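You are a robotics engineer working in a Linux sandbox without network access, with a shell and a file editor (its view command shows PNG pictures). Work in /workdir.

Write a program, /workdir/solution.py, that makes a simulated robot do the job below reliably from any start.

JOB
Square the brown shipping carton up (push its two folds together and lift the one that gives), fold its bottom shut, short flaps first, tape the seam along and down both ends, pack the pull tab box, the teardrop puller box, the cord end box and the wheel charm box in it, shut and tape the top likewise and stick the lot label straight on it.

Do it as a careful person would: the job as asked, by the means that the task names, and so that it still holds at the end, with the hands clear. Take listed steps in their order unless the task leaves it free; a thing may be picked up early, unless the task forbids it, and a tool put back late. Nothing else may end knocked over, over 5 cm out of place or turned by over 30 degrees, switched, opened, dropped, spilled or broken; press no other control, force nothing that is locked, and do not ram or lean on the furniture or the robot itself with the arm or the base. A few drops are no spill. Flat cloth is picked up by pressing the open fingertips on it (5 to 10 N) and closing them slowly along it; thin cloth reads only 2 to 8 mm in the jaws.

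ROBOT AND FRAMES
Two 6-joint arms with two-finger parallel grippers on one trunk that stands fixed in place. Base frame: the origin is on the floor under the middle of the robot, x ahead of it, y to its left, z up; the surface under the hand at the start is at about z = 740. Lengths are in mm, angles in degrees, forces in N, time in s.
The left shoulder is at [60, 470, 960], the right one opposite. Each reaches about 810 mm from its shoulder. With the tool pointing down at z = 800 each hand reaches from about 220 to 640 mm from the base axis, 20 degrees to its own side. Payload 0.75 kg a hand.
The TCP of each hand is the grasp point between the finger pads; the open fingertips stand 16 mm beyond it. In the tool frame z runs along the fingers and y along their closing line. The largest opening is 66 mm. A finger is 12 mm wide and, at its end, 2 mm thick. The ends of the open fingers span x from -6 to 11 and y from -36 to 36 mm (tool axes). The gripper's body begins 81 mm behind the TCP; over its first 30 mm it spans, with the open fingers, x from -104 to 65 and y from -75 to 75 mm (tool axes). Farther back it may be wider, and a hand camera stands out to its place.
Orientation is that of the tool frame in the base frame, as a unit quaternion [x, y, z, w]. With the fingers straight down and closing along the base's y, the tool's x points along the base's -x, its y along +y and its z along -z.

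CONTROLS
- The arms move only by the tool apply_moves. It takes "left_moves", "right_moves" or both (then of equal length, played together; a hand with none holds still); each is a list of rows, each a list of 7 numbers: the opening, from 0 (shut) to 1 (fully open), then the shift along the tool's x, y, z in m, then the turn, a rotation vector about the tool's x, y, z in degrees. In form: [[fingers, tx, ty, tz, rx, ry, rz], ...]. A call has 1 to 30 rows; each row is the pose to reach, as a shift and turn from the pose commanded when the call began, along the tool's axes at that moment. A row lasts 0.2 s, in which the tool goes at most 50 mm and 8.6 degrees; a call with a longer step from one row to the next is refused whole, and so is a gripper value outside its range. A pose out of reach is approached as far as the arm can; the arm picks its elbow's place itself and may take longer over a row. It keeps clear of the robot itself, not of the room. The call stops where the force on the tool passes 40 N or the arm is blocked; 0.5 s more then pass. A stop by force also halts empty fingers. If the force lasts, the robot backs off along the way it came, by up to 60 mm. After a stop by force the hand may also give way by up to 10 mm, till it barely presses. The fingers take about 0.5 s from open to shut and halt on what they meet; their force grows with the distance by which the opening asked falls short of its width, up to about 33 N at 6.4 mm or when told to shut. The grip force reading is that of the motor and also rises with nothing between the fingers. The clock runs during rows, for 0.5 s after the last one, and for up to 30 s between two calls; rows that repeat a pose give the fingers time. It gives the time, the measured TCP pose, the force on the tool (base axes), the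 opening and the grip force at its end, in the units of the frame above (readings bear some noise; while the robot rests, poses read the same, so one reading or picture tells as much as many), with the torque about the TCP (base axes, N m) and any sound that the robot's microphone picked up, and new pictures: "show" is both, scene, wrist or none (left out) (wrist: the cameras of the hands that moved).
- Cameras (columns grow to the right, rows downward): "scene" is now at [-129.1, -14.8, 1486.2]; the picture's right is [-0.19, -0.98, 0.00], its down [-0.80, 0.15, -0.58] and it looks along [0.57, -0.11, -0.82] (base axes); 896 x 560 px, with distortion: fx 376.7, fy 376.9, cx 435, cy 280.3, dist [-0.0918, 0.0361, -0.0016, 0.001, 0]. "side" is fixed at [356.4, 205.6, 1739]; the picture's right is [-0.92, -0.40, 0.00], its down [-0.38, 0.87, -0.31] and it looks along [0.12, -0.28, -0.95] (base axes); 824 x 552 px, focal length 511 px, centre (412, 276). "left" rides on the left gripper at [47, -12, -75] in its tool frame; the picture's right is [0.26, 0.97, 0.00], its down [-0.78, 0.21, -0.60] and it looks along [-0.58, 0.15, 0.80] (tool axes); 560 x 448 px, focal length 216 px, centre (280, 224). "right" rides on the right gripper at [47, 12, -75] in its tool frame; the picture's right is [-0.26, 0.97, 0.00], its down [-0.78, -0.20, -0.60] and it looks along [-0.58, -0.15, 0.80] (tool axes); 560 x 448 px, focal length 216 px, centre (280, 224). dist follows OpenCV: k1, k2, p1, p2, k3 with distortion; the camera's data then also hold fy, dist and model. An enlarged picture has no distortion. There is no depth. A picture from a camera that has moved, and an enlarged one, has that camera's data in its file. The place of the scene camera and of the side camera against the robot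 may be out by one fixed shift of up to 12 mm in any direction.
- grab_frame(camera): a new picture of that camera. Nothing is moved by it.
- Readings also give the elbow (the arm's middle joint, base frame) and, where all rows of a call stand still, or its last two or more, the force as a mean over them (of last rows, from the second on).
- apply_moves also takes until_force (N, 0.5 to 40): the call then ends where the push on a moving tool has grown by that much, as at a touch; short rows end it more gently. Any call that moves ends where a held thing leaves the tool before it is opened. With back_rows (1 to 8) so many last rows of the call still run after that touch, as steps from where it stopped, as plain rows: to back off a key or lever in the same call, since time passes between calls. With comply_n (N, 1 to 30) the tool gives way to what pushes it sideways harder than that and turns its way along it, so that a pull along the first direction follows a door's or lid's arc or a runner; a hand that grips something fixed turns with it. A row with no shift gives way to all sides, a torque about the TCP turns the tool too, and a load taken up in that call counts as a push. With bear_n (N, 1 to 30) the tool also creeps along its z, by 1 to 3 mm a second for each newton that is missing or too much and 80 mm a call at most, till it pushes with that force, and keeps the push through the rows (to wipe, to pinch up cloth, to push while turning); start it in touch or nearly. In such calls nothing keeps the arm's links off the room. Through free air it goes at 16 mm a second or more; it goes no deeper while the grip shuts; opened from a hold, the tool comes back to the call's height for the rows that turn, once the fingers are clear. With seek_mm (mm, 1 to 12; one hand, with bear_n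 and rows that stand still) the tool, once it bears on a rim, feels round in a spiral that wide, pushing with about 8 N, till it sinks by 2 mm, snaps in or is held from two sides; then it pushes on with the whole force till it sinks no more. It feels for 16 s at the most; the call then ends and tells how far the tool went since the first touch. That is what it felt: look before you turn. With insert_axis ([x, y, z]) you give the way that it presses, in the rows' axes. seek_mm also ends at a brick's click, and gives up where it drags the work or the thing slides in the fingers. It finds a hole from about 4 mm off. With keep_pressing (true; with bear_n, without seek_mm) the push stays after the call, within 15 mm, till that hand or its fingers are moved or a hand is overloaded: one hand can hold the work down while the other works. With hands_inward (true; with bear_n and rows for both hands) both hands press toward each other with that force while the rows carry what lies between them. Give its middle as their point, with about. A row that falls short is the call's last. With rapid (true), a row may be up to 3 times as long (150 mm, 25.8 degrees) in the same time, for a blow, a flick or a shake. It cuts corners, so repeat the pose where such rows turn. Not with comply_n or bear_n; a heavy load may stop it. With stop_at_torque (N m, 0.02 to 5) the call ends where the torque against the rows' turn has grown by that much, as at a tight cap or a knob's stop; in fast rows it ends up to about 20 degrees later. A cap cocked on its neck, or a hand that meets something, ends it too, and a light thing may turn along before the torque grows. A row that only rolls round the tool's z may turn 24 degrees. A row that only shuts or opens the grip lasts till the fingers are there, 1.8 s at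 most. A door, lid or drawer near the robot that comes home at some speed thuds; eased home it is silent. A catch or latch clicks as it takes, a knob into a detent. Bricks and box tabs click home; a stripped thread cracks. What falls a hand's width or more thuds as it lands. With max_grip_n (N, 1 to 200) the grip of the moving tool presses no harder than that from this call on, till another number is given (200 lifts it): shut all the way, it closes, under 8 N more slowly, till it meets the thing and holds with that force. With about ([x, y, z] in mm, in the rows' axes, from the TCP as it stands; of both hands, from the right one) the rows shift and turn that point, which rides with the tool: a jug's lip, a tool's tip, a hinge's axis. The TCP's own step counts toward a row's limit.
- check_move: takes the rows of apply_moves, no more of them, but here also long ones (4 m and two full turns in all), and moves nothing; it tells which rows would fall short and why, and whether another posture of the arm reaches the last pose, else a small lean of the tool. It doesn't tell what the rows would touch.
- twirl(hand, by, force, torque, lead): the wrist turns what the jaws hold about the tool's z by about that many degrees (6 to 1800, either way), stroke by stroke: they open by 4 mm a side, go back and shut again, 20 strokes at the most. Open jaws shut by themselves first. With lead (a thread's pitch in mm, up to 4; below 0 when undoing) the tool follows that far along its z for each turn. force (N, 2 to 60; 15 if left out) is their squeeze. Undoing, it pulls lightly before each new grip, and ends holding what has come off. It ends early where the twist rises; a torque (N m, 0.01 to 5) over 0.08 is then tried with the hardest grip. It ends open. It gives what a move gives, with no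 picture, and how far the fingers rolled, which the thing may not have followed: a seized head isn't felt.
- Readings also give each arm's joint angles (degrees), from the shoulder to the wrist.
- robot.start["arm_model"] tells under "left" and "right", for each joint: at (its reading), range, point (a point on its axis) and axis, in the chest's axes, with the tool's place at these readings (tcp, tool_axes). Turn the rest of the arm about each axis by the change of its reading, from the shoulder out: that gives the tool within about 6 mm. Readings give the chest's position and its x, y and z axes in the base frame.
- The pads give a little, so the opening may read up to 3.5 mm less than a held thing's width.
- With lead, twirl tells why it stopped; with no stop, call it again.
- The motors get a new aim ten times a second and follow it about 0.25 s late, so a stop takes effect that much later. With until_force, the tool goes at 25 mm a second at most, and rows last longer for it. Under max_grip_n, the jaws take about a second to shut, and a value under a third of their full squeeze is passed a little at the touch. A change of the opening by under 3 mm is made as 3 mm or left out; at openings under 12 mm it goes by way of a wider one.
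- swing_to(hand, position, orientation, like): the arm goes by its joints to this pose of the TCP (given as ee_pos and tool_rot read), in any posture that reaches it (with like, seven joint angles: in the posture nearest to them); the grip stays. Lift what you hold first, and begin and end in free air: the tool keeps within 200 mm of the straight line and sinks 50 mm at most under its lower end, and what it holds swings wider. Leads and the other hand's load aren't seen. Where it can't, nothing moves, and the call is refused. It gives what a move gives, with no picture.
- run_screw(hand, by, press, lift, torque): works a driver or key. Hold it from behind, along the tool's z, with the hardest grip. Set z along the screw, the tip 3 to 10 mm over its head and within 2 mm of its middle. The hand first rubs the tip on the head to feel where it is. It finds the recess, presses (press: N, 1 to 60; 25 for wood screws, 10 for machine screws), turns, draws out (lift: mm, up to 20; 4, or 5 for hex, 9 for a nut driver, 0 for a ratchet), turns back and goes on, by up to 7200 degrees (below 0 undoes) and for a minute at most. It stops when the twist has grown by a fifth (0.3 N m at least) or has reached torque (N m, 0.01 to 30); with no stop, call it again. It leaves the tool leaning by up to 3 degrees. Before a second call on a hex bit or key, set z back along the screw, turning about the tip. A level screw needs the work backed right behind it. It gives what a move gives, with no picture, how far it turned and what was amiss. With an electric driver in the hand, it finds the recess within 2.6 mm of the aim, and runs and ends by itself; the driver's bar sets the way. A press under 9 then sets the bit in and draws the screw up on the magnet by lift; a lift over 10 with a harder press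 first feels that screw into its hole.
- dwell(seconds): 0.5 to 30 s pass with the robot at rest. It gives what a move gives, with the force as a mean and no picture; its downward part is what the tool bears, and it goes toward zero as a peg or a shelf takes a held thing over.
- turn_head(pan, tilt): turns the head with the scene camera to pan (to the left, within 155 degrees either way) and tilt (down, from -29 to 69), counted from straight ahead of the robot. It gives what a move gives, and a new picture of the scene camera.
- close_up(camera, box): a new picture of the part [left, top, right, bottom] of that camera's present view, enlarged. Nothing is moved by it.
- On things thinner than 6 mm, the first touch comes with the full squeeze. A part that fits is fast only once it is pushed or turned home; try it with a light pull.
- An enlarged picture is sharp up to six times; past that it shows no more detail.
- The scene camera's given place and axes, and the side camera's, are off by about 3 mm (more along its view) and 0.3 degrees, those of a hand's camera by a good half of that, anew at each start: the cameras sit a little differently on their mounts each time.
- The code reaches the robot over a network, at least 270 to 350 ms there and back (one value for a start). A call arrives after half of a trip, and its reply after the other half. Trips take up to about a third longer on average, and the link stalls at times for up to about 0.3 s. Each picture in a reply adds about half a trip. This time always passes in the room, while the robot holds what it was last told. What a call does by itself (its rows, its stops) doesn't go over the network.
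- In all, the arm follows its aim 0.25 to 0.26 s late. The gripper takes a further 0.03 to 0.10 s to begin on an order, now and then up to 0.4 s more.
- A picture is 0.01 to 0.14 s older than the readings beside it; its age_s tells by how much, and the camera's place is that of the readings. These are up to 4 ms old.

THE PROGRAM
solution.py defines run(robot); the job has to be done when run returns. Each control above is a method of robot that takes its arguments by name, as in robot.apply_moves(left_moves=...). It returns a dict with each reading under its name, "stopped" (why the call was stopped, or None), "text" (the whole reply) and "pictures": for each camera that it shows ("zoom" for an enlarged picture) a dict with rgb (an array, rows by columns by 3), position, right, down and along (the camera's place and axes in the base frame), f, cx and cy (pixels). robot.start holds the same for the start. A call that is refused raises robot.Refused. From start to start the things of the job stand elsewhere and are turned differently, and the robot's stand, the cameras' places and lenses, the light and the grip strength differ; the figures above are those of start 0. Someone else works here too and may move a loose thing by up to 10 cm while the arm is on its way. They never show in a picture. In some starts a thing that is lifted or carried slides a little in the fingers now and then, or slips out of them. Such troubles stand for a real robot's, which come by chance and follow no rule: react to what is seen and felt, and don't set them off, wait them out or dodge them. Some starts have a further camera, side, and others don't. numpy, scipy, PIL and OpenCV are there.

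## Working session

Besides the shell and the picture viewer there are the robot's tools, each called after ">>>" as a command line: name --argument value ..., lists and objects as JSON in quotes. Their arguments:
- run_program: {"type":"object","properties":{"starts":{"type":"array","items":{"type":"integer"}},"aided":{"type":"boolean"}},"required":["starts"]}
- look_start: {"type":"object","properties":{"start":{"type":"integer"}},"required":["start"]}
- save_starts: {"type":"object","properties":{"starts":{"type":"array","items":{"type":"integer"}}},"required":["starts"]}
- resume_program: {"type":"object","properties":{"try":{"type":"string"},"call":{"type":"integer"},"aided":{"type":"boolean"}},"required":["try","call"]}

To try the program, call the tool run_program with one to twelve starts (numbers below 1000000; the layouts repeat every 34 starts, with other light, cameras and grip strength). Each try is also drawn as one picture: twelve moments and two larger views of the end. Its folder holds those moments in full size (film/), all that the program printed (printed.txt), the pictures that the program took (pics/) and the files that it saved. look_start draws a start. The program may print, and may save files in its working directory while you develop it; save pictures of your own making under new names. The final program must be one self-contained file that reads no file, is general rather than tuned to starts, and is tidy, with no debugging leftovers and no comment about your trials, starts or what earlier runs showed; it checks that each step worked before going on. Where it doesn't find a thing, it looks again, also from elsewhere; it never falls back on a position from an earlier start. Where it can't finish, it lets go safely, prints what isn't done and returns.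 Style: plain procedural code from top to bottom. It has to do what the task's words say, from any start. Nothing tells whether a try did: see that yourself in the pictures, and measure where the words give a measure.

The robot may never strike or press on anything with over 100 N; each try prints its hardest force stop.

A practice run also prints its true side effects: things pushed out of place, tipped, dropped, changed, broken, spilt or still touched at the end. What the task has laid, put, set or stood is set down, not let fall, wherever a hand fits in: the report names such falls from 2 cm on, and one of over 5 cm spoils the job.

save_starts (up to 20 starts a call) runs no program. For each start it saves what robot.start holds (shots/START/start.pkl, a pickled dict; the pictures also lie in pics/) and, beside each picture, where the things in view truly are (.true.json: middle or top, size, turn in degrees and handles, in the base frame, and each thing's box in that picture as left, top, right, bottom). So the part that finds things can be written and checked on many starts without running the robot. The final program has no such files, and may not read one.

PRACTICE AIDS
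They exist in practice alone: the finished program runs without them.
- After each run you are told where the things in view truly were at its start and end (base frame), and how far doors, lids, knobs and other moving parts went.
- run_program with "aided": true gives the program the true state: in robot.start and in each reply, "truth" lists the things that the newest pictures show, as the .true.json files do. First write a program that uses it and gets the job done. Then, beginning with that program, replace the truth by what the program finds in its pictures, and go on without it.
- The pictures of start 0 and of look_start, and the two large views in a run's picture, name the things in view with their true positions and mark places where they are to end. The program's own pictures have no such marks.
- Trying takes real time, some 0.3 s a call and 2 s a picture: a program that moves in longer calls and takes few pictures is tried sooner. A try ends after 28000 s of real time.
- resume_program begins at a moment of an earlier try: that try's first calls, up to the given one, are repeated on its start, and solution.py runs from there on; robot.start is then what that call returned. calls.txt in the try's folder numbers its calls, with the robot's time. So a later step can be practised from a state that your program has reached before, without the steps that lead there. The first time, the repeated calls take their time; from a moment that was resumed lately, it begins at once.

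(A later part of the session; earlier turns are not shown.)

>>> run_program --starts '[34,35,36,37,38,41,42,45,46,47,48,49]' --aided true

```text
start 34: the program ran to its end; ended at 896 s after 543 calls; force stops 0; side effects: none; picture: runs/088_start34/film.png
truly, at the start (base frame, mm): pull tab box middle [416.0, 33.0, 757.0], turned -2.0 degrees; brown shipping carton inside top [486.0, -168.0, 818.0], turned -94.0 degrees; teardrop puller box middle [402.0, 156.0, 757.0], turned -176.0 degrees; cord end box middle [527.0, 40.0, 757.0], turned -67.0 degrees; wheel charm box middle [536.0, 160.0, 757.0], turned 7.0 degrees; lot label middle [645.0, 87.0, 815.0], turned -95.0 degrees; brown shipping carton left bottom flap middle [448.0, -130.0, 748.0], turned to 0.0 degrees (shut 90.0, open 0.0); label feeder middle [671.0, 84.0, 777.0], turned -95.0 degrees; brown shipping carton front bottom flap middle [442.0, -165.0, 742.0], turned to 0.0 degrees (shut 90.0, open 0.0); brown shipping carton back bottom flap middle [431.0, -314.0, 751.0], turned to 0.0 degrees (shut 90.0, open 0.0); brown shipping carton left wall middle [528.0, -136.0, 748.0], turned to 2.0 degrees (shut 90.0, open 0.0); brown shipping carton right bottom flap middle [432.0, -349.0, 744.0], turned to -0.0 degrees (shut 90.0, open 0.0); brown shipping carton back wall middle [514.0, -320.0, 751.0], turned to 178.0 degrees (shut 90.0, open 0.0); brown shipping carton left top flap middle [608.0, -142.0, 748.0], turned to 0.0 degrees (shut 90.0, open 0.0); brown shipping carton front top flap middle [609.0, -177.0, 742.0], turned to 0.0 degrees (shut 90.0, open 0.0)
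truly, at the end (base frame, mm): brown shipping carton middle [449.0, 52.0, 787.0], turned -92.0 degrees; pull tab box middle [460.0, 290.0, 757.0], turned -91.0 degrees; teardrop puller box middle [388.0, 292.0, 757.0], turned 90.0 degrees; cord end box middle [534.0, 289.0, 757.0], turned -90.0 degrees; wheel charm box middle [316.0, 294.0, 757.0], turned 89.0 degrees; lot label middle [645.0, 87.0, 815.0], turned -95.0 degrees; brown shipping carton left top flap middle [375.0, 166.0, 867.0], turned to 1.0 degrees (shut 90.0, open 0.0); brown shipping carton left wall middle [375.0, 166.0, 787.0], turned to 89.8 degrees (shut 90.0, open 0.0); brown shipping carton left bottom flap middle [374.0, 128.0, 746.0], turned to 89.8 degrees (shut 90.0, open 0.0); brown shipping carton front top flap middle [448.0, 52.0, 871.0], turned to 0.9 degrees (shut 90.0, open 0.0); brown shipping carton front bottom flap middle [411.0, 54.0, 742.0], turned to 90.1 degrees (shut 90.0, open 0.0); brown shipping carton back top flap middle [295.0, 57.0, 871.0], turned to 0.2 degrees (shut 90.0, open 0.0); brown shipping carton back wall middle [295.0, 57.0, 787.0], turned to 90.2 degrees (shut 90.0, open 0.0); brown shipping carton back bottom flap middle [333.0, 55.0, 742.0], turned to 90.1 degrees (shut 90.0, open 0.0); label feeder middle [671.0, 84.0, 777.0], turned -95.0 degrees; brown shipping carton right bottom flap middle [370.0, -19.0, 746.0], turned to 89.8 degrees (shut 90.0, open 0.0)
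truly, parts that move: brown shipping carton left bottom flap turns from 90 (shut) to 0 (open) degrees: 0 at the start, -1.5 to 91.2 on the way, 89.8 at the end; brown shipping carton front bottom flap turns from 90 (shut) to 0 (open) degrees: 0 at the start, -1.5 to 90.3 on the way, 90.1 at the end; brown shipping carton back bottom flap turns from 90 (shut) to 0 (open) degrees: 0 at the start, -8 to 90.3 on the way, 90.1 at the end; brown shipping carton left wall turns from 90 (shut) to 0 (open) degrees: 2 at the start, 2 to 134.6 on the way, 89.8 at the end; brown shipping carton right bottom flap turns from 90 (shut) to 0 (open) degrees: -0 at the start, -0.1 to 154.9 on the way, 89.8 at the end; brown shipping carton back wall turns from 90 (shut) to 0 (open) degrees: 178 at the start, 45 to 178 on the way, 90.2 at the end; brown shipping carton left top flap turns from 90 (shut) to 0 (open) degrees: 0 at the start, 0 to 2.6 on the way, 1 at the end; brown shipping carton front top flap turns from 90 (shut) to 0 (open) degrees: 0 at the start, -0.1 to 2.9 on the way, 0.9 at the end
TROUBLE there is no room to grip the pull tab box ['attempt:1584', 'pack_box:1475', 'park_box:1883', 'take_box:1803']

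start 35: the program ran to its end; ended at 1453 s after 880 calls; force stops 0; side effects: lot carton back top is still touched; lot carton front top is still touched; tape gun is still touched; picture: runs/088_start35/film.png
truly, at the start (base frame, mm): brown shipping carton middle [424.0, -117.0, 742.0], turned -65.0 degrees; pull tab box middle [371.0, 111.0, 757.0], turned 29.0 degrees; brown shipping carton inside top [388.0, -134.0, 818.0], turned -65.0 degrees; teardrop puller box middle [426.0, 251.0, 757.0], turned 34.0 degrees; cord end box middle [487.0, 95.0, 757.0], turned 179.0 degrees; wheel charm box middle [551.0, 195.0, 757.0], turned 112.0 degrees; lot label middle [654.0, 119.0, 815.0], turned -78.0 degrees; brown shipping carton left bottom flap middle [337.0, -119.0, 748.0], turned to 0.0 degrees (shut 90.0, open 0.0); brown shipping carton front bottom flap middle [348.0, -152.0, 742.0], turned to 0.0 degrees (shut 90.0, open 0.0); brown shipping carton left wall middle [409.0, -85.0, 748.0], turned to 2.0 degrees (shut 90.0, open 0.0); brown shipping carton back bottom flap middle [413.0, -288.0, 751.0], turned to 0.0 degrees (shut 90.0, open 0.0); brown shipping carton left top flap middle [482.0, -51.0, 748.0], turned to 0.0 degrees (shut 90.0, open 0.0); brown shipping carton front top flap middle [500.0, -81.0, 742.0], turned to 0.0 degrees (shut 90.0, open 0.0); brown shipping carton back wall middle [488.0, -252.0, 751.0], turned to 178.0 degrees (shut 90.0, open 0.0); brown shipping carton back top flap middle [564.0, -216.0, 751.0], turned to 0.0 degrees (shut 90.0, open 0.0); label feeder middle [679.0, 125.0, 777.0], turned -78.0 degrees
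truly, at the end (base frame, mm): brown shipping carton middle [456.0, -69.0, 787.0], turned -69.0 degrees; pull tab box middle [369.0, -40.0, 764.0], turned 21.0 degrees; brown shipping carton inside top [385.0, -97.0, 748.0], turned -69.0 degrees; teardrop puller box middle [389.0, -102.0, 760.0], turned 22.0 degrees; cord end box middle [368.0, -41.0, 798.0], turned -160.0 degrees; wheel charm box middle [390.0, -102.0, 794.0], turned -159.0 degrees; lot label middle [654.0, 119.0, 815.0], turned -78.0 degrees; brown shipping carton left top flap middle [359.0, -29.0, 829.0], turned to 90.0 degrees (shut 90.0, open 0.0); brown shipping carton left wall middle [345.0, 7.0, 787.0], turned to 89.6 degrees (shut 90.0, open 0.0); red tape gun middle [433.0, -222.0, 978.0], turned 114.0 degrees; brown shipping carton front top flap middle [421.0, -83.0, 833.0], turned to 90.3 degrees (shut 90.0, open 0.0); brown shipping carton back top flap middle [349.0, -112.0, 833.0], turned to 90.3 degrees (shut 90.0, open 0.0); brown shipping carton left bottom flap middle [359.0, -29.0, 745.0], turned to 89.7 degrees (shut 90.0, open 0.0); brown shipping carton back wall middle [313.0, -125.0, 787.0], turned to 90.4 degrees (shut 90.0, open 0.0); brown shipping carton front bottom flap middle [421.0, -83.0, 742.0], turned to 90.0 degrees (shut 90.0, open 0.0); brown shipping carton back bottom flap middle [349.0, -112.0, 742.0], turned to 90.0 degrees (shut 90.0, open 0.0)
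truly, parts that move: brown shipping carton left bottom flap turns from 90 (shut) to 0 (open) degrees: 0 at the start, -0.8 to 90.1 on the way, 89.7 at the end; brown shipping carton front bottom flap turns from 90 (shut) to 0 (open) degrees: 0 at the start, -0.8 to 90.4 on the way, 90 at the end; brown shipping carton left wall turns from 90 (shut) to 0 (open) degrees: 2 at the start, 2 to 134.7 on the way, 89.6 at the end; brown shipping carton back bottom flap turns from 90 (shut) to 0 (open) degrees: 0 at the start, -7.9 to 90.4 on the way, 90 at the end; brown shipping carton left top flap turns from 90 (shut) to 0 (open) degrees: 0 at the start, 0 to 90.1 on the way, 90 at the end; brown shipping carton front top flap turns from 90 (shut) to 0 (open) degrees: 0 at the start, -1.4 to 90.3 on the way, 90.3 at the end; brown shipping carton back wall turns from 90 (shut) to 0 (open) degrees: 178 at the start, 45 to 178 on the way, 90.4 at the end; brown shipping carton back top flap turns from 90 (shut) to 0 (open) degrees: 0 at the start, -1.8 to 90.3 on the way, 90.3 at the end
TROUBLE the tape gun was held up ['attempt:1584', 'tape_up:1364', 'tape_seam:1321', 'tape_wall:1297']

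start 36: the program ran to its end; ended at 986 s after 584 calls; force stops 4, the hardest at 40 N; side effects: none; picture: runs/088_start36/film.png
truly, at the start (base frame, mm): brown shipping carton middle [468.0, -109.0, 742.0], turned -87.0 degrees; pull tab box middle [315.0, 72.0, 757.0], turned -138.0 degrees; brown shipping carton inside top [428.0, -111.0, 818.0], turned -87.0 degrees; teardrop puller box middle [348.0, 219.0, 757.0], turned 128.0 degrees; cord end box middle [469.0, 131.0, 757.0], turned 65.0 degrees; wheel charm box middle [507.0, 257.0, 757.0], turned 115.0 degrees; lot label middle [592.0, 98.0, 815.0], turned -74.0 degrees; brown shipping carton left bottom flap middle [386.0, -78.0, 748.0], turned to 0.0 degrees (shut 90.0, open 0.0); brown shipping carton front bottom flap middle [384.0, -113.0, 742.0], turned to 0.0 degrees (shut 90.0, open 0.0); brown shipping carton left wall middle [466.0, -73.0, 748.0], turned to 2.0 degrees (shut 90.0, open 0.0); brown shipping carton left top flap middle [546.0, -69.0, 748.0], turned to 0.0 degrees (shut 90.0, open 0.0); brown shipping carton back bottom flap middle [393.0, -263.0, 751.0], turned to 0.0 degrees (shut 90.0, open 0.0); brown shipping carton front top flap middle [552.0, -104.0, 742.0], turned to 0.0 degrees (shut 90.0, open 0.0); brown shipping carton back wall middle [476.0, -258.0, 751.0], turned to 178.0 degrees (shut 90.0, open 0.0); label feeder middle [617.0, 105.0, 777.0], turned -74.0 degrees; brown shipping carton back top flap middle [560.0, -253.0, 751.0], turned to 0.0 degrees (shut 90.0, open 0.0)
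truly, at the end (base frame, mm): brown shipping carton middle [316.0, -127.0, 861.0], turned -68.0 degrees; pull tab box middle [367.0, 411.0, 757.0], turned -90.0 degrees; brown shipping carton inside top [387.0, -98.0, 901.0], turned -68.0 degrees; teardrop puller box middle [371.0, 293.0, 757.0], turned 90.0 degrees; cord end box middle [445.0, 294.0, 757.0], turned 89.0 degrees; wheel charm box middle [290.0, 330.0, 757.0], turned -90.0 degrees; lot label middle [592.0, 98.0, 815.0], turned -74.0 degrees; brown shipping carton right wall middle [429.0, -202.0, 861.0], turned to 89.9 degrees (shut 90.0, open 0.0); brown shipping carton left wall middle [346.0, 6.0, 861.0], turned to 89.9 degrees (shut 90.0, open 0.0); brown shipping carton left top flap middle [346.0, 5.0, 782.0], turned to 0.9 degrees (shut 90.0, open 0.0); brown shipping carton right top flap middle [429.0, -203.0, 782.0], turned to -0.6 degrees (shut 90.0, open 0.0); brown shipping carton right bottom flap middle [415.0, -167.0, 903.0], turned to 90.0 degrees (shut 90.0, open 0.0); brown shipping carton left bottom flap middle [360.0, -30.0, 903.0], turned to 90.0 degrees (shut 90.0, open 0.0); brown shipping carton back wall middle [459.0, -70.0, 861.0], turned to 90.1 degrees (shut 90.0, open 0.0); brown shipping carton front bottom flap middle [351.0, -113.0, 907.0], turned to 90.2 degrees (shut 90.0, open 0.0); brown shipping carton back bottom flap middle [423.0, -84.0, 907.0], turned to 90.3 degrees (shut 90.0, open 0.0)
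truly, parts that move: brown shipping carton left bottom flap turns from 90 (shut) to 0 (open) degrees: 0 at the start, -1.5 to 90 on the way, 90 at the end; brown shipping carton front bottom flap turns from 90 (shut) to 0 (open) degrees: 0 at the start, -2.1 to 90.3 on the way, 90.2 at the end; brown shipping carton left wall turns from 90 (shut) to 0 (open) degrees: 2 at the start, 2 to 135 on the way, 89.9 at the end; brown shipping carton left top flap turns from 90 (shut) to 0 (open) degrees: 0 at the start, 0 to 3 on the way, 0.9 at the end; brown shipping carton back bottom flap turns from 90 (shut) to 0 (open) degrees: 0 at the start, -7.2 to 90.3 on the way, 90.3 at the end; brown shipping carton front top flap turns from 90 (shut) to 0 (open) degrees: 0 at the start, 0 to 1.3 on the way, 1 at the end; brown shipping carton back wall turns from 90 (shut) to 0 (open) degrees: 178 at the start, 45 to 178 on the way, 90.1 at the end; brown shipping carton back top flap turns from 90 (shut) to 0 (open) degrees: 0 at the start, -0.5 to 8 on the way, 0.3 at the end
TROUBLE stopped in row 6 (left hand): the force on the tool passed its limit at 40 N (the readings ['attempt:1584', 'turn_over:1430', 'take_carton:1416', 'both:1405']

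start 37: the program ran to its end; ended at 1362 s after 822 calls; force stops 0; side effects: none; picture: runs/088_start37/film.png
truly, at the start (base frame, mm): brown shipping carton middle [470.0, -90.0, 742.0], turned -90.0 degrees; pull tab box middle [393.0, 129.0, 757.0], turned 162.0 degrees; brown shipping carton inside top [430.0, -90.0, 818.0], turned -90.0 degrees; teardrop puller box middle [397.0, 244.0, 757.0], turned -89.0 degrees; cord end box middle [537.0, 119.0, 757.0], turned -111.0 degrees; wheel charm box middle [540.0, 250.0, 757.0], turned 169.0 degrees; lot label middle [654.0, 165.0, 815.0], turned -90.0 degrees; brown shipping carton left bottom flap middle [390.0, -55.0, 748.0], turned to 0.0 degrees (shut 90.0, open 0.0); brown shipping carton front bottom flap middle [386.0, -90.0, 742.0], turned to 0.0 degrees (shut 90.0, open 0.0); brown shipping carton left wall middle [470.0, -55.0, 748.0], turned to 2.0 degrees (shut 90.0, open 0.0); brown shipping carton back bottom flap middle [386.0, -240.0, 751.0], turned to 0.0 degrees (shut 90.0, open 0.0); brown shipping carton left top flap middle [550.0, -55.0, 748.0], turned to 0.0 degrees (shut 90.0, open 0.0); brown shipping carton back wall middle [470.0, -240.0, 751.0], turned to 178.0 degrees (shut 90.0, open 0.0); brown shipping carton front top flap middle [554.0, -90.0, 742.0], turned to 0.0 degrees (shut 90.0, open 0.0); brown shipping carton back top flap middle [554.0, -240.0, 751.0], turned to 0.0 degrees (shut 90.0, open 0.0); label feeder middle [680.0, 165.0, 777.0], turned -90.0 degrees
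truly, at the end (base frame, mm): brown shipping carton middle [456.0, -70.0, 787.0], turned -69.0 degrees; pull tab box middle [363.0, -36.0, 764.0], turned -161.0 degrees; teardrop puller box middle [386.0, -98.0, 760.0], turned 19.0 degrees; cord end box middle [358.0, -35.0, 798.0], turned 20.0 degrees; wheel charm box middle [382.0, -98.0, 794.0], turned -161.0 degrees; lot label middle [412.0, -85.0, 835.0], turned -159.0 degrees; red tape gun middle [510.0, -486.0, 769.0], turned 11.0 degrees
truly, parts that move: brown shipping carton left bottom flap turns from 90 (shut) to 0 (open) degrees: 0 at the start, -0.2 to 90 on the way, 89.7 at the end; brown shipping carton front bottom flap turns from 90 (shut) to 0 (open) degrees: 0 at the start, -2 to 90.3 on the way, 90 at the end; brown shipping carton left wall turns from 90 (shut) to 0 (open) degrees: 2 at the start, 2 to 135 on the way, 92 at the end; brown shipping carton back bottom flap turns from 90 (shut) to 0 (open) degrees: 0 at the start, -9 to 90.3 on the way, 90 at the end; brown shipping carton left top flap turns from 90 (shut) to 0 (open) degrees: 0 at the start, 0 to 90 on the way, 89.9 at the end; brown shipping carton back wall turns from 90 (shut) to 0 (open) degrees: 178 at the start, 45 to 178 on the way, 88 at the end; brown shipping carton front top flap turns from 90 (shut) to 0 (open) degrees: 0 at the start, 0 to 90.3 on the way, 90.2 at the end; brown shipping carton back top flap turns from 90 (shut) to 0 (open) degrees: 0 at the start, -2.5 to 90.3 on the way, 90.1 at the end

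start 38: the program ran to its end; ended at 1630 s after 939 calls; force stops 1, the hardest at 40 N; side effects: none; picture: runs/088_start38/film.png
truly, at the start (base frame, mm): brown shipping carton middle [439.0, -120.0, 742.0], turned -91.0 degrees; pull tab box middle [327.0, 118.0, 757.0], turned 171.0 degrees; brown shipping carton inside top [399.0, -120.0, 818.0], turned -91.0 degrees; teardrop puller box middle [356.0, 240.0, 757.0], turned 120.0 degrees; cord end box middle [472.0, 70.0, 757.0], turned 18.0 degrees; wheel charm box middle [484.0, 258.0, 757.0], turned -24.0 degrees; lot label middle [587.0, 166.0, 815.0], turned -90.0 degrees; brown shipping carton left bottom flap middle [359.0, -84.0, 748.0], turned to 0.0 degrees (shut 90.0, open 0.0); brown shipping carton front bottom flap middle [355.0, -119.0, 742.0], turned to 0.0 degrees (shut 90.0, open 0.0); brown shipping carton left wall middle [439.0, -85.0, 748.0], turned to 2.0 degrees (shut 90.0, open 0.0); brown shipping carton left top flap middle [519.0, -86.0, 748.0], turned to 0.0 degrees (shut 90.0, open 0.0); brown shipping carton front top flap middle [523.0, -121.0, 742.0], turned to 0.0 degrees (shut 90.0, open 0.0); brown shipping carton back bottom flap middle [354.0, -269.0, 751.0], turned to 0.0 degrees (shut 90.0, open 0.0); label feeder middle [613.0, 167.0, 777.0], turned -90.0 degrees; brown shipping carton back wall middle [437.0, -270.0, 751.0], turned to 178.0 degrees (shut 90.0, open 0.0); brown shipping carton back top flap middle [521.0, -271.0, 751.0], turned to 0.0 degrees (shut 90.0, open 0.0)
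truly, at the end (base frame, mm): brown shipping carton middle [451.0, -63.0, 787.0], turned -69.0 degrees; pull tab box middle [360.0, -29.0, 764.0], turned -161.0 degrees; teardrop puller box middle [381.0, -92.0, 760.0], turned 22.0 degrees; cord end box middle [358.0, -30.0, 798.0], turned 20.0 degrees; wheel charm box middle [382.0, -92.0, 794.0], turned 21.0 degrees; lot label middle [412.0, -83.0, 835.0], turned -158.0 degrees; red tape gun middle [434.0, -494.0, 769.0], turned 8.0 degrees
truly, parts that move: brown shipping carton left bottom flap turns from 90 (shut) to 0 (open) degrees: 0 at the start, -0.6 to 90.4 on the way, 89.7 at the end; brown shipping carton front bottom flap turns from 90 (shut) to 0 (open) degrees: 0 at the start, -2.6 to 90.3 on the way, 90 at the end; brown shipping carton left wall turns from 90 (shut) to 0 (open) degrees: 2 at the start, 2 to 134.9 on the way, 89.2 at the end; brown shipping carton left top flap turns from 90 (shut) to 0 (open) degrees: 0 at the start, 0 to 91.4 on the way, 89.9 at the end; brown shipping carton front top flap turns from 90 (shut) to 0 (open) degrees: 0 at the start, 0 to 90.3 on the way, 90.2 at the end; brown shipping carton back bottom flap turns from 90 (shut) to 0 (open) degrees: 0 at the start, -8.9 to 90.3 on the way, 90 at the end; brown shipping carton back wall turns from 90 (shut) to 0 (open) degrees: 178 at the start, 45 to 178 on the way, 90.8 at the end; brown shipping carton back top flap turns from 90 (shut) to 0 (open) degrees: 0 at the start, -2.9 to 90.3 on the way, 90.2 at the end

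start 41: the program ran to its end; ended at 540 s after 328 calls; force stops 0; side effects: none; picture: runs/088_start41/film.png
truly, at the start (base frame, mm): brown shipping carton middle [398.0, -153.0, 742.0], turned -88.0 degrees; pull tab box middle [299.0, 46.0, 757.0], turned 104.0 degrees; brown shipping carton inside top [358.0, -154.0, 818.0], turned -88.0 degrees; teardrop puller box middle [347.0, 200.0, 757.0], turned 77.0 degrees; cord end box middle [428.0, 30.0, 757.0], turned 150.0 degrees; wheel charm box middle [456.0, 200.0, 757.0], turned 15.0 degrees; lot label middle [575.0, 96.0, 815.0], turned -77.0 degrees; brown shipping carton left bottom flap middle [317.0, -121.0, 748.0], turned to 0.0 degrees (shut 90.0, open 0.0); brown shipping carton left wall middle [397.0, -117.0, 748.0], turned to 2.0 degrees (shut 90.0, open 0.0); brown shipping carton front bottom flap middle [314.0, -156.0, 742.0], turned to 0.0 degrees (shut 90.0, open 0.0); brown shipping carton left top flap middle [477.0, -114.0, 748.0], turned to 0.0 degrees (shut 90.0, open 0.0); brown shipping carton front top flap middle [482.0, -149.0, 742.0], turned to 0.0 degrees (shut 90.0, open 0.0); brown shipping carton back bottom flap middle [320.0, -306.0, 751.0], turned to 0.0 degrees (shut 90.0, open 0.0); brown shipping carton back wall middle [404.0, -302.0, 751.0], turned to 178.0 degrees (shut 90.0, open 0.0); brown shipping carton back top flap middle [488.0, -299.0, 751.0], turned to 0.0 degrees (shut 90.0, open 0.0); label feeder middle [601.0, 102.0, 777.0], turned -77.0 degrees
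truly, at the end (base frame, mm): brown shipping carton middle [451.0, -165.0, 742.0], turned -114.0 degrees; pull tab box middle [446.0, 288.0, 757.0], turned 90.0 degrees; brown shipping carton inside top [415.0, -149.0, 818.0], turned -114.0 degrees; teardrop puller box middle [290.0, 292.0, 757.0], turned -90.0 degrees; cord end box middle [520.0, 287.0, 757.0], turned 90.0 degrees; wheel charm box middle [368.0, 288.0, 757.0], turned -90.0 degrees; lot label middle [575.0, 96.0, 815.0], turned -77.0 degrees; brown shipping carton front bottom flap middle [374.0, -131.0, 742.0], turned to 0.1 degrees (shut 90.0, open 0.0); brown shipping carton left bottom flap middle [392.0, -101.0, 748.0], turned to 0.0 degrees (shut 90.0, open 0.0); brown shipping carton left wall middle [465.0, -133.0, 748.0], turned to 2.0 degrees (shut 90.0, open 0.0); brown shipping carton right wall middle [377.0, -335.0, 744.0], turned to 2.0 degrees (shut 90.0, open 0.0); brown shipping carton right bottom flap middle [304.0, -302.0, 744.0], turned to 0.0 degrees (shut 90.0, open 0.0); brown shipping carton back bottom flap middle [314.0, -269.0, 751.0], turned to 0.0 degrees (shut 90.0, open 0.0); brown shipping carton back wall middle [391.0, -302.0, 751.0], turned to 178.0 degrees (shut 90.0, open 0.0); brown shipping carton back top flap middle [468.0, -336.0, 751.0], turned to 0.0 degrees (shut 90.0, open 0.0); brown shipping carton left top flap middle [538.0, -165.0, 748.0], turned to 0.0 degrees (shut 90.0, open 0.0)
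truly, parts that move: brown shipping carton left bottom flap turns from 90 (shut) to 0 (open) degrees: 0 at the start, 0 to 0 on the way, 0 at the end; brown shipping carton left wall turns from 90 (shut) to 0 (open) degrees: 2 at the start, 2 to 2 on the way, 2 at the end; brown shipping carton front bottom flap turns from 90 (shut) to 0 (open) degrees: 0 at the start, 0 to 0.1 on the way, 0.1 at the end; brown shipping carton left top flap turns from 90 (shut) to 0 (open) degrees: 0 at the start, 0 to 0 on the way, 0 at the end; brown shipping carton front top flap turns from 90 (shut) to 0 (open) degrees: 0 at the start, 0 to 0.1 on the way, 0.1 at the end; brown shipping carton back bottom flap turns from 90 (shut) to 0 (open) degrees: 0 at the start, 0 to 0 on the way, 0 at the end; brown shipping carton back wall turns from 90 (shut) to 0 (open) degrees: 178 at the start, 178 to 178 on the way, 178 at the end; brown shipping carton back top flap turns from 90 (shut) to 0 (open) degrees: 0 at the start, 0 to 0 on the way, 0 at the end
TROUBLE a pose was out of reach ['attempt:1584', 'square_carton:1977', 'hold_lip:1924', 'feel:330']

start 42: the program ran to its end; ended at 882 s after 504 calls; force stops 0; side effects: none; picture: runs/088_start42/film.png
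truly, at the start (base frame, mm): brown shipping carton middle [405.0, -196.0, 742.0], turned -58.0 degrees; pull tab box middle [333.0, 5.0, 757.0], turned -171.0 degrees; brown shipping carton inside top [371.0, -217.0, 818.0], turned -58.0 degrees; teardrop puller box middle [308.0, 161.0, 757.0], turned -13.0 degrees; cord end box middle [475.0, 34.0, 757.0], turned 89.0 degrees; wheel charm box middle [480.0, 148.0, 757.0], turned 38.0 degrees; lot label middle [604.0, 70.0, 815.0], turned -87.0 degrees; brown shipping carton left bottom flap middle [318.0, -209.0, 748.0], turned to 0.0 degrees (shut 90.0, open 0.0); brown shipping carton left wall middle [386.0, -167.0, 748.0], turned to 2.0 degrees (shut 90.0, open 0.0); brown shipping carton front bottom flap middle [334.0, -241.0, 742.0], turned to 0.0 degrees (shut 90.0, open 0.0); brown shipping carton left top flap middle [454.0, -124.0, 748.0], turned to 0.0 degrees (shut 90.0, open 0.0); brown shipping carton front top flap middle [476.0, -152.0, 742.0], turned to 0.0 degrees (shut 90.0, open 0.0); brown shipping carton back bottom flap middle [413.0, -368.0, 751.0], turned to 0.0 degrees (shut 90.0, open 0.0); brown shipping carton back wall middle [484.0, -324.0, 751.0], turned to 178.0 degrees (shut 90.0, open 0.0); brown shipping carton back top flap middle [555.0, -279.0, 751.0], turned to 0.0 degrees (shut 90.0, open 0.0); label feeder middle [630.0, 71.0, 777.0], turned -87.0 degrees
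truly, at the end (base frame, mm): brown shipping carton middle [456.0, 52.0, 787.0], turned -92.0 degrees; pull tab box middle [545.0, 255.0, 766.0], turned 81.0 degrees; teardrop puller box middle [288.0, 292.0, 757.0], turned 90.0 degrees; cord end box middle [437.0, 292.0, 757.0], turned 89.0 degrees; wheel charm box middle [363.0, 290.0, 757.0], turned -90.0 degrees; lot label middle [604.0, 70.0, 815.0], turned -87.0 degrees; red tape gun middle [469.0, -630.0, 769.0], turned 5.0 degrees; brown shipping carton left top flap middle [382.0, 163.0, 867.0], turned to 0.4 degrees (shut 90.0, open 0.0)
truly, parts that move: brown shipping carton left bottom flap turns from 90 (shut) to 0 (open) degrees: 0 at the start, 0 to 90 on the way, 89.8 at the end; brown shipping carton left wall turns from 90 (shut) to 0 (open) degrees: 2 at the start, 2 to 134.2 on the way, 87.5 at the end; brown shipping carton front bottom flap turns from 90 (shut) to 0 (open) degrees: 0 at the start, -2.7 to 90.3 on the way, 90.1 at the end; brown shipping carton left top flap turns from 90 (shut) to 0 (open) degrees: 0 at the start, 0 to 0.4 on the way, 0.4 at the end; brown shipping carton front top flap turns from 90 (shut) to 0 (open) degrees: 0 at the start, -0.3 to 1.6 on the way, 1.3 at the end; brown shipping carton back bottom flap turns from 90 (shut) to 0 (open) degrees: 0 at the start, -9.1 to 90.3 on the way, 90.1 at the end; brown shipping carton back wall turns from 90 (shut) to 0 (open) degrees: 178 at the start, 45 to 178 on the way, 92.5 at the end; brown shipping carton back top flap turns from 90 (shut) to 0 (open) degrees: 0 at the start, -0.4 to 2 on the way, -0.1 at the end
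TROUBLE the pull tab box was not found ['attempt:1584', 'pack_box:1475', 'park_box:1867', 'find:861']

start 45: the program ran to its end; ended at 1375 s after 806 calls; force stops 1, the hardest at 40 N; side effects: none; picture: runs/088_start45/film.png
truly, at the start (base frame, mm): brown shipping carton middle [516.0, -152.0, 742.0], turned -97.0 degrees; pull tab box middle [371.0, 36.0, 757.0], turned 45.0 degrees; brown shipping carton inside top [476.0, -147.0, 818.0], turned -97.0 degrees; teardrop puller box middle [345.0, 174.0, 757.0], turned 10.0 degrees; cord end box middle [490.0, 25.0, 757.0], turned 3.0 degrees; wheel charm box middle [503.0, 170.0, 757.0], turned 22.0 degrees; lot label middle [638.0, 75.0, 815.0], turned -81.0 degrees; brown shipping carton front bottom flap middle [433.0, -142.0, 742.0], turned to 0.0 degrees (shut 90.0, open 0.0); brown shipping carton left bottom flap middle [441.0, -107.0, 748.0], turned to 0.0 degrees (shut 90.0, open 0.0); brown shipping carton back bottom flap middle [414.0, -291.0, 751.0], turned to 0.0 degrees (shut 90.0, open 0.0); brown shipping carton right bottom flap middle [413.0, -326.0, 744.0], turned to -0.0 degrees (shut 90.0, open 0.0); brown shipping carton left wall middle [520.0, -117.0, 748.0], turned to 2.0 degrees (shut 90.0, open 0.0); label feeder middle [663.0, 79.0, 777.0], turned -81.0 degrees; brown shipping carton back wall middle [497.0, -301.0, 751.0], turned to 178.0 degrees (shut 90.0, open 0.0); brown shipping carton left top flap middle [599.0, -127.0, 748.0], turned to 0.0 degrees (shut 90.0, open 0.0); brown shipping carton front top flap middle [599.0, -163.0, 742.0], turned to 0.0 degrees (shut 90.0, open 0.0)
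truly, at the end (base frame, mm): brown shipping carton middle [481.0, -90.0, 787.0], turned -76.0 degrees; pull tab box middle [394.0, -47.0, 764.0], turned -166.0 degrees; brown shipping carton inside top [407.0, -109.0, 748.0], turned -76.0 degrees; teardrop puller box middle [410.0, -111.0, 760.0], turned 12.0 degrees; cord end box middle [390.0, -47.0, 798.0], turned 12.0 degrees; wheel charm box middle [408.0, -111.0, 794.0], turned 11.0 degrees; lot label middle [438.0, -110.0, 835.0], turned -167.0 degrees; red tape gun middle [510.0, -499.0, 769.0], turned 2.0 degrees; brown shipping carton right top flap middle [425.0, -181.0, 829.0], turned to 89.9 degrees (shut 90.0, open 0.0); brown shipping carton right wall middle [434.0, -218.0, 787.0], turned to 89.8 degrees (shut 90.0, open 0.0)
truly, parts that move: brown shipping carton front bottom flap turns from 90 (shut) to 0 (open) degrees: 0 at the start, -0.1 to 90.3 on the way, 90 at the end; brown shipping carton left bottom flap turns from 90 (shut) to 0 (open) degrees: 0 at the start, -0.1 to 91.2 on the way, 89.7 at the end; brown shipping carton back bottom flap turns from 90 (shut) to 0 (open) degrees: 0 at the start, -7.5 to 90.3 on the way, 90 at the end; brown shipping carton right bottom flap turns from 90 (shut) to 0 (open) degrees: -0 at the start, -0 to 149.8 on the way, 89.7 at the end; brown shipping carton left wall turns from 90 (shut) to 0 (open) degrees: 2 at the start, 2 to 111.7 on the way, 89.8 at the end; brown shipping carton back wall turns from 90 (shut) to 0 (open) degrees: 178 at the start, 45 to 178 on the way, 90.2 at the end; brown shipping carton left top flap turns from 90 (shut) to 0 (open) degrees: 0 at the start, 0 to 90 on the way, 89.9 at the end; brown shipping carton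 front top flap turns from 90 (shut) to 0 (open) degrees: 0 at the start, -0.6 to 90.3 on the way, 90.2 at the end

start 46: the program ran to its end; ended at 473 s after 273 calls; force stops 0; side effects: none; picture: runs/088_start46/film.png
truly, at the start (base frame, mm): pull tab box middle [364.0, 106.0, 757.0], turned 28.0 degrees; brown shipping carton inside top [450.0, -115.0, 818.0], turned -116.0 degrees; teardrop puller box middle [399.0, 221.0, 757.0], turned -42.0 degrees; cord end box middle [513.0, 79.0, 757.0], turned 103.0 degrees; wheel charm box middle [497.0, 215.0, 757.0], turned 95.0 degrees; lot label middle [645.0, 171.0, 815.0], turned -101.0 degrees; brown shipping carton back bottom flap middle [345.0, -231.0, 751.0], turned to 0.0 degrees (shut 90.0, open 0.0); brown shipping carton front bottom flap middle [410.0, -96.0, 742.0], turned to 0.0 degrees (shut 90.0, open 0.0); brown shipping carton left bottom flap middle [429.0, -66.0, 748.0], turned to 0.0 degrees (shut 90.0, open 0.0); brown shipping carton back wall middle [420.0, -267.0, 751.0], turned to 178.0 degrees (shut 90.0, open 0.0); brown shipping carton left wall middle [501.0, -101.0, 748.0], turned to 2.0 degrees (shut 90.0, open 0.0); brown shipping carton back top flap middle [496.0, -304.0, 751.0], turned to 0.0 degrees (shut 90.0, open 0.0); brown shipping carton front top flap middle [561.0, -169.0, 742.0], turned to 0.0 degrees (shut 90.0, open 0.0); brown shipping carton left top flap middle [573.0, -136.0, 748.0], turned to 0.0 degrees (shut 90.0, open 0.0); label feeder middle [670.0, 166.0, 777.0], turned -101.0 degrees
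truly, at the end (base frame, mm): brown shipping carton middle [347.0, -135.0, 742.0], turned -88.0 degrees; pull tab box middle [394.0, 292.0, 757.0], turned -90.0 degrees; brown shipping carton inside top [308.0, -136.0, 818.0], turned -88.0 degrees; teardrop puller box middle [318.0, 293.0, 757.0], turned 91.0 degrees; cord end box middle [392.0, 409.0, 757.0], turned 90.0 degrees; wheel charm box middle [316.0, 408.0, 757.0], turned 90.0 degrees; lot label middle [645.0, 171.0, 815.0], turned -101.0 degrees; brown shipping carton back bottom flap middle [265.0, -179.0, 890.0], turned to -0.7 degrees (shut 90.0, open 0.0); brown shipping carton back wall middle [349.0, -176.0, 890.0], turned to 106.1 degrees (shut 90.0, open 0.0); brown shipping carton right bottom flap middle [272.0, -270.0, 815.0], turned to 0.8 degrees (shut 90.0, open 0.0); brown shipping carton right wall middle [352.0, -267.0, 815.0], turned to 73.9 degrees (shut 90.0, open 0.0); brown shipping carton back top flap middle [433.0, -173.0, 890.0], turned to 0.1 degrees (shut 90.0, open 0.0); brown shipping carton right top flap middle [432.0, -265.0, 815.0], turned to -1.3 degrees (shut 90.0, open 0.0); brown shipping carton front bottom flap middle [264.0, -138.0, 742.0], turned to 0.8 degrees (shut 90.0, open 0.0); brown shipping carton left bottom flap middle [264.0, -46.0, 816.0], turned to -1.0 degrees (shut 90.0, open 0.0); brown shipping carton left wall middle [344.0, -44.0, 816.0], turned to 73.9 degrees (shut 90.0, open 0.0)
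truly, parts that move: brown shipping carton back bottom flap turns from 90 (shut) to 0 (open) degrees: 0 at the start, -7 to 9.2 on the way, -0.7 at the end; brown shipping carton front bottom flap turns from 90 (shut) to 0 (open) degrees: 0 at the start, -0.1 to 1 on the way, 0.8 at the end; brown shipping carton left bottom flap turns from 90 (shut) to 0 (open) degrees: 0 at the start, -2.7 to 0 on the way, -1 at the end; brown shipping carton back wall turns from 90 (shut) to 0 (open) degrees: 178 at the start, 46.1 to 178 on the way, 106.1 at the end; brown shipping carton left wall turns from 90 (shut) to 0 (open) degrees: 2 at the start, 2 to 122.1 on the way, 73.9 at the end; brown shipping carton back top flap turns from 90 (shut) to 0 (open) degrees: 0 at the start, 0 to 0.1 on the way, 0.1 at the end; brown shipping carton front top flap turns from 90 (shut) to 0 (open) degrees: 0 at the start, 0 to 1.2 on the way, 1.2 at the end; brown shipping carton left top flap turns from 90 (shut) to 0 (open) degrees: 0 at the start, 0 to 2.4 on the way, 1.4 at the end
TROUBLE the right flap was not gripped ['attempt:1584', 'shut_flaps:1172', 'bend_right_flap:1052', 'pinch_flap:1040']

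start 47: the program ran to its end; ended at 618 s after 349 calls; force stops 0; side effects: none; picture: runs/088_start47/film.png
truly, at the start (base frame, mm): pull tab box middle [385.0, 95.0, 757.0], turned -46.0 degrees; brown shipping carton inside top [430.0, -90.0, 818.0], turned -90.0 degrees; teardrop puller box middle [341.0, 233.0, 757.0], turned 49.0 degrees; cord end box middle [520.0, 128.0, 757.0], turned 124.0 degrees; wheel charm box middle [510.0, 220.0, 757.0], turned 2.0 degrees; lot label middle [654.0, 165.0, 815.0], turned -90.0 degrees; brown shipping carton left bottom flap middle [390.0, -55.0, 748.0], turned to 0.0 degrees (shut 90.0, open 0.0); brown shipping carton front bottom flap middle [386.0, -90.0, 742.0], turned to 0.0 degrees (shut 90.0, open 0.0); brown shipping carton left wall middle [470.0, -55.0, 748.0], turned to 2.0 degrees (shut 90.0, open 0.0); brown shipping carton back bottom flap middle [386.0, -240.0, 751.0], turned to 0.0 degrees (shut 90.0, open 0.0); brown shipping carton back wall middle [470.0, -240.0, 751.0], turned to 178.0 degrees (shut 90.0, open 0.0); brown shipping carton left top flap middle [550.0, -55.0, 748.0], turned to 0.0 degrees (shut 90.0, open 0.0); brown shipping carton front top flap middle [554.0, -90.0, 742.0], turned to 0.0 degrees (shut 90.0, open 0.0); brown shipping carton back top flap middle [554.0, -240.0, 751.0], turned to 0.0 degrees (shut 90.0, open 0.0)
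truly, at the end (base frame, mm): brown shipping carton middle [301.0, -136.0, 861.0], turned -60.0 degrees; pull tab box middle [393.0, 411.0, 757.0], turned -90.0 degrees; brown shipping carton inside top [368.0, -98.0, 901.0], turned -60.0 degrees; teardrop puller box middle [317.0, 289.0, 757.0], turned 90.0 degrees; cord end box middle [315.0, 411.0, 757.0], turned 91.0 degrees; wheel charm box middle [396.0, 292.0, 757.0], turned -90.0 degrees; lot label middle [654.0, 165.0, 815.0], turned -90.0 degrees; brown shipping carton right bottom flap middle [405.0, -163.0, 904.0], turned to 89.5 degrees (shut 90.0, open 0.0); brown shipping carton right wall middle [424.0, -196.0, 861.0], turned to 89.0 degrees (shut 90.0, open 0.0); brown shipping carton back bottom flap middle [409.0, -77.0, 931.0], turned to 51.9 degrees (shut 90.0, open 0.0); brown shipping carton front bottom flap middle [327.0, -121.0, 931.0], turned to 51.9 degrees (shut 90.0, open 0.0); brown shipping carton right top flap middle [424.0, -196.0, 782.0], turned to -0.0 degrees (shut 90.0, open 0.0); brown shipping carton back wall middle [436.0, -62.0, 861.0], turned to 91.0 degrees (shut 90.0, open 0.0); brown shipping carton left wall middle [313.0, -2.0, 861.0], turned to 89.0 degrees (shut 90.0, open 0.0); brown shipping carton left bottom flap middle [331.0, -35.0, 905.0], turned to 87.8 degrees (shut 90.0, open 0.0); brown shipping carton back top flap middle [435.0, -62.0, 778.0], turned to 1.1 degrees (shut 90.0, open 0.0)
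truly, parts that move: brown shipping carton left bottom flap turns from 90 (shut) to 0 (open) degrees: 0 at the start, 0 to 90 on the way, 87.8 at the end; brown shipping carton front bottom flap turns from 90 (shut) to 0 (open) degrees: 0 at the start, -2 to 90.3 on the way, 51.9 at the end; brown shipping carton left wall turns from 90 (shut) to 0 (open) degrees: 2 at the start, 2 to 134.4 on the way, 89 at the end; brown shipping carton back bottom flap turns from 90 (shut) to 0 (open) degrees: 0 at the start, -8.3 to 90.3 on the way, 51.9 at the end; brown shipping carton back wall turns from 90 (shut) to 0 (open) degrees: 178 at the start, 45.5 to 178 on the way, 91 at the end; brown shipping carton left top flap turns from 90 (shut) to 0 (open) degrees: 0 at the start, 0 to 0 on the way, 0 at the end; brown shipping carton front top flap turns from 90 (shut) to 0 (open) degrees: 0 at the start, -0.2 to 1.7 on the way, 1.3 at the end; brown shipping carton back top flap turns from 90 (shut) to 0 (open) degrees: 0 at the start, 0 to 1.1 on the way, 1.1 at the end
TROUBLE a pose was out of reach ['attempt:1584', 'tape_up:1360', 'shift_carton:1447', 'take_carton:1413']

start 48: the program ran to its end; ended at 716 s after 426 calls; force stops 1, the hardest at 40 N; side effects: lot carton back bottom is still touched; lot carton front bottom is still touched; tape gun is still touched; picture: runs/088_start48/film.png
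truly, at the start (base frame, mm): pull tab box middle [385.0, 60.0, 757.0], turned 3.0 degrees; brown shipping carton inside top [430.0, -140.0, 818.0], turned -90.0 degrees; teardrop puller box middle [352.0, 154.0, 757.0], turned 47.0 degrees; cord end box middle [494.0, 36.0, 757.0], turned -54.0 degrees; wheel charm box middle [534.0, 161.0, 757.0], turned 47.0 degrees; lot label middle [654.0, 115.0, 815.0], turned -90.0 degrees; brown shipping carton left bottom flap middle [390.0, -105.0, 748.0], turned to 0.0 degrees (shut 90.0, open 0.0); brown shipping carton front bottom flap middle [386.0, -140.0, 742.0], turned to 0.0 degrees (shut 90.0, open 0.0); brown shipping carton left wall middle [470.0, -105.0, 748.0], turned to 2.0 degrees (shut 90.0, open 0.0); brown shipping carton back bottom flap middle [386.0, -290.0, 751.0], turned to 0.0 degrees (shut 90.0, open 0.0); brown shipping carton back wall middle [470.0, -290.0, 751.0], turned to 178.0 degrees (shut 90.0, open 0.0); brown shipping carton left top flap middle [550.0, -105.0, 748.0], turned to 0.0 degrees (shut 90.0, open 0.0); brown shipping carton front top flap middle [554.0, -140.0, 742.0], turned to 0.0 degrees (shut 90.0, open 0.0); brown shipping carton back top flap middle [554.0, -290.0, 751.0], turned to 0.0 degrees (shut 90.0, open 0.0)
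truly, at the end (base frame, mm): brown shipping carton middle [316.0, -123.0, 862.0], turned -69.0 degrees; pull tab box middle [470.0, 290.0, 757.0], turned -90.0 degrees; brown shipping carton inside top [387.0, -95.0, 901.0], turned -69.0 degrees; teardrop puller box middle [390.0, 291.0, 757.0], turned 90.0 degrees; cord end box middle [548.0, 292.0, 757.0], turned -90.0 degrees; wheel charm box middle [313.0, 289.0, 757.0], turned 90.0 degrees; lot label middle [654.0, 115.0, 815.0], turned -90.0 degrees; brown shipping carton left bottom flap middle [361.0, -26.0, 903.0], turned to 90.0 degrees (shut 90.0, open 0.0); red tape gun middle [648.0, -489.0, 769.0], turned 92.0 degrees; brown shipping carton left wall middle [348.0, 9.0, 861.0], turned to 89.8 degrees (shut 90.0, open 0.0); brown shipping carton front bottom flap middle [351.0, -109.0, 907.0], turned to 90.3 degrees (shut 90.0, open 0.0); brown shipping carton back bottom flap middle [424.0, -81.0, 907.0], turned to 90.2 degrees (shut 90.0, open 0.0); brown shipping carton back wall middle [459.0, -68.0, 862.0], turned to 90.2 degrees (shut 90.0, open 0.0); brown shipping carton left top flap middle [348.0, 9.0, 781.0], turned to -0.0 degrees (shut 90.0, open 0.0); brown shipping carton right bottom flap middle [414.0, -164.0, 904.0], turned to 90.0 degrees (shut 90.0, open 0.0); brown shipping carton front top flap middle [317.0, -123.0, 778.0], turned to 1.2 degrees (shut 90.0, open 0.0)
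truly, parts that move: brown shipping carton left bottom flap turns from 90 (shut) to 0 (open) degrees: 0 at the start, -0.3 to 90 on the way, 90 at the end; brown shipping carton front bottom flap turns from 90 (shut) to 0 (open) degrees: 0 at the start, -0.2 to 90.3 on the way, 90.3 at the end; brown shipping carton left wall turns from 90 (shut) to 0 (open) degrees: 2 at the start, 2 to 133.5 on the way, 89.8 at the end; brown shipping carton back bottom flap turns from 90 (shut) to 0 (open) degrees: 0 at the start, -7.3 to 90.3 on the way, 90.2 at the end; brown shipping carton back wall turns from 90 (shut) to 0 (open) degrees: 178 at the start, 46 to 178 on the way, 90.2 at the end; brown shipping carton left top flap turns from 90 (shut) to 0 (open) degrees: 0 at the start, 0 to 0 on the way, -0 at the end; brown shipping carton front top flap turns from 90 (shut) to 0 (open) degrees: 0 at the start, -1.4 to 2 on the way, 1.2 at the end; brown shipping carton back top flap turns from 90 (shut) to 0 (open) degrees: 0 at the start, 0 to 3 on the way, 1.3 at the end
TROUBLE the tape gun was not gripped ['attempt:1584', 'tape_up:1363', 'take_gun:1258', 'grip_gun:1225']

start 49: the program ran to its end; ended at 1284 s after 755 calls; force stops 6, the hardest at 40 N; side effects: tape gun on the floor; lot carton back top is still touched; lot carton front top is still touched; picture: runs/088_start49/film.png
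truly, at the start (base frame, mm): pull tab box middle [480.0, 93.0, 757.0], turned 41.0 degrees; brown shipping carton inside top [469.0, -139.0, 818.0], turned -89.0 degrees; teardrop puller box middle [401.0, 250.0, 757.0], turned 9.0 degrees; cord end box middle [600.0, 81.0, 757.0], turned 79.0 degrees; wheel charm box middle [598.0, 253.0, 757.0], turned -102.0 degrees; lot label middle [704.0, 158.0, 815.0], turned -89.0 degrees; brown shipping carton left bottom flap middle [429.0, -105.0, 748.0], turned to 0.0 degrees (shut 90.0, open 0.0); brown shipping carton front bottom flap middle [425.0, -140.0, 742.0], turned to 0.0 degrees (shut 90.0, open 0.0); brown shipping carton left wall middle [508.0, -103.0, 748.0], turned to 2.0 degrees (shut 90.0, open 0.0); brown shipping carton back bottom flap middle [428.0, -290.0, 751.0], turned to 0.0 degrees (shut 90.0, open 0.0); brown shipping carton left top flap middle [588.0, -102.0, 748.0], turned to 0.0 degrees (shut 90.0, open 0.0); brown shipping carton back wall middle [512.0, -288.0, 751.0], turned to 178.0 degrees (shut 90.0, open 0.0)
truly, at the end (base frame, mm): brown shipping carton middle [477.0, -55.0, 787.0], turned -68.0 degrees; pull tab box middle [384.0, -21.0, 764.0], turned 19.0 degrees; brown shipping carton inside top [405.0, -84.0, 748.0], turned -68.0 degrees; teardrop puller box middle [409.0, -82.0, 760.0], turned 22.0 degrees; cord end box middle [380.0, -17.0, 798.0], turned -161.0 degrees; wheel charm box middle [406.0, -83.0, 794.0], turned 20.0 degrees; lot label middle [704.0, 158.0, 815.0], turned -89.0 degrees; brown shipping carton left top flap middle [377.0, -14.0, 829.0], turned to 90.0 degrees (shut 90.0, open 0.0); brown shipping carton left wall middle [363.0, 21.0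, 787.0], turned to 90.7 degrees (shut 90.0, open 0.0); brown shipping carton back top flap middle [369.0, -96.0, 833.0], turned to 90.3 degrees (shut 90.0, open 0.0); brown shipping carton front top flap middle [441.0, -69.0, 833.0], turned to 90.2 degrees (shut 90.0, open 0.0); brown shipping carton left bottom flap middle [377.0, -15.0, 745.0], turned to 89.7 degrees (shut 90.0, open 0.0); brown shipping carton back wall middle [333.0, -110.0, 787.0], turned to 89.3 degrees (shut 90.0, open 0.0); brown shipping carton back bottom flap middle [369.0, -96.0, 742.0], turned to 90.0 degrees (shut 90.0, open 0.0); brown shipping carton front bottom flap middle [441.0, -69.0, 742.0], turned to 90.0 degrees (shut 90.0, open 0.0); brown shipping carton right top flap middle [433.0, -151.0, 829.0], turned to 90.0 degrees (shut 90.0, open 0.0)
truly, parts that move: brown shipping carton left bottom flap turns from 90 (shut) to 0 (open) degrees: 0 at the start, 0 to 90 on the way, 89.7 at the end; brown shipping carton front bottom flap turns from 90 (shut) to 0 (open) degrees: 0 at the start, -1.9 to 90.3 on the way, 90 at the end; brown shipping carton left wall turns from 90 (shut) to 0 (open) degrees: 2 at the start, 2 to 134.9 on the way, 90.7 at the end; brown shipping carton back bottom flap turns from 90 (shut) to 0 (open) degrees: 0 at the start, -8.6 to 90.3 on the way, 90 at the end; brown shipping carton left top flap turns from 90 (shut) to 0 (open) degrees: 0 at the start, -2.1 to 90 on the way, 90 at the end; brown shipping carton back wall turns from 90 (shut) to 0 (open) degrees: 178 at the start, 45.1 to 178 on the way, 89.3 at the end; brown shipping carton right bottom flap turns from 90 (shut) to 0 (open) degrees: -0 at the start, -0 to 150.9 on the way, 89.7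 at the end; brown shipping carton back top flap turns from 90 (shut) to 0 (open) degrees: 0 at the start, -2.4 to 90.3 on the way, 90.3 at the end
solution.py:495: RuntimeWarning: invalid value encountered in arccos
  print(f"{tag:9s} t={latest['time']:.0f} d {d} yaw {np.degrees(np.arctan2(-sx[0],sx[1]))-carton['yaw']:.1f} tilt {np.degrees(np.arccos(np.abs(F[2]).max())):.0f} {fl} | L {K.T@(point('left')-aim('left'))} R {K.T@(point('right')-aim('right'))}",x)
TROUBLE the tape gun was not found ['attempt:1584', 'tape_up:1363', 'take_gun:1258', 'grip_gun:1219']
```

```bash
cd /workdir
for s in 34 35 36 37 38 41 42 45 46 47 48 49; do echo "== $s: $(grep -e 'Trying again' -e 'could not be set' -e 'held up, as' runs/088_start$s/out.txt | sed 's/Trying again, as //' | cut -c1-60 | tr '\n' '|')"; done
```

```text
== 34: the teardrop puller box was not gripped.|there is no room to grip the pull tab box.|there is no room to grip the pull tab box.|
== 35: the tape gun was held up.|the tape gun was held up.|
== 36: the carton does not look as it should.|stopped in row 2 (left hand): the force on the tool passed i|stopped in row 3 (left hand): the force on the tool passed i|
== 37: 
== 38: the wheel charm box was not gripped.|the pull tab box slipped out of the hand.|stopped in row 7 (right hand): the force on the tool passed |
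== 41: the cord end box was not gripped.|the flat carton could not be slid to a free place.|a pose was out of reach.|The hands were held up, as a pose was out of reach.|The hands were held up, as a pose was out of reach.|The hands were held up, as a pose was out of reach.|
== 42: the pull tab box was not gripped.|the pull tab box was not found.|
== 45: stopped in row 2 (left hand): the force on the tool passed i|
== 46: the right flap was not gripped.|the right flap was not gripped.|
== 47: a pose was out of reach.|a pose was out of reach.|
== 48: the tape gun slipped out of the hand.|the tape gun was not gripped.|
== 49: stopped in row 2 (right hand): the force on the tool passed |The tape gun could not be set down gently, as stopped in row|the tape gun was not found.|
```

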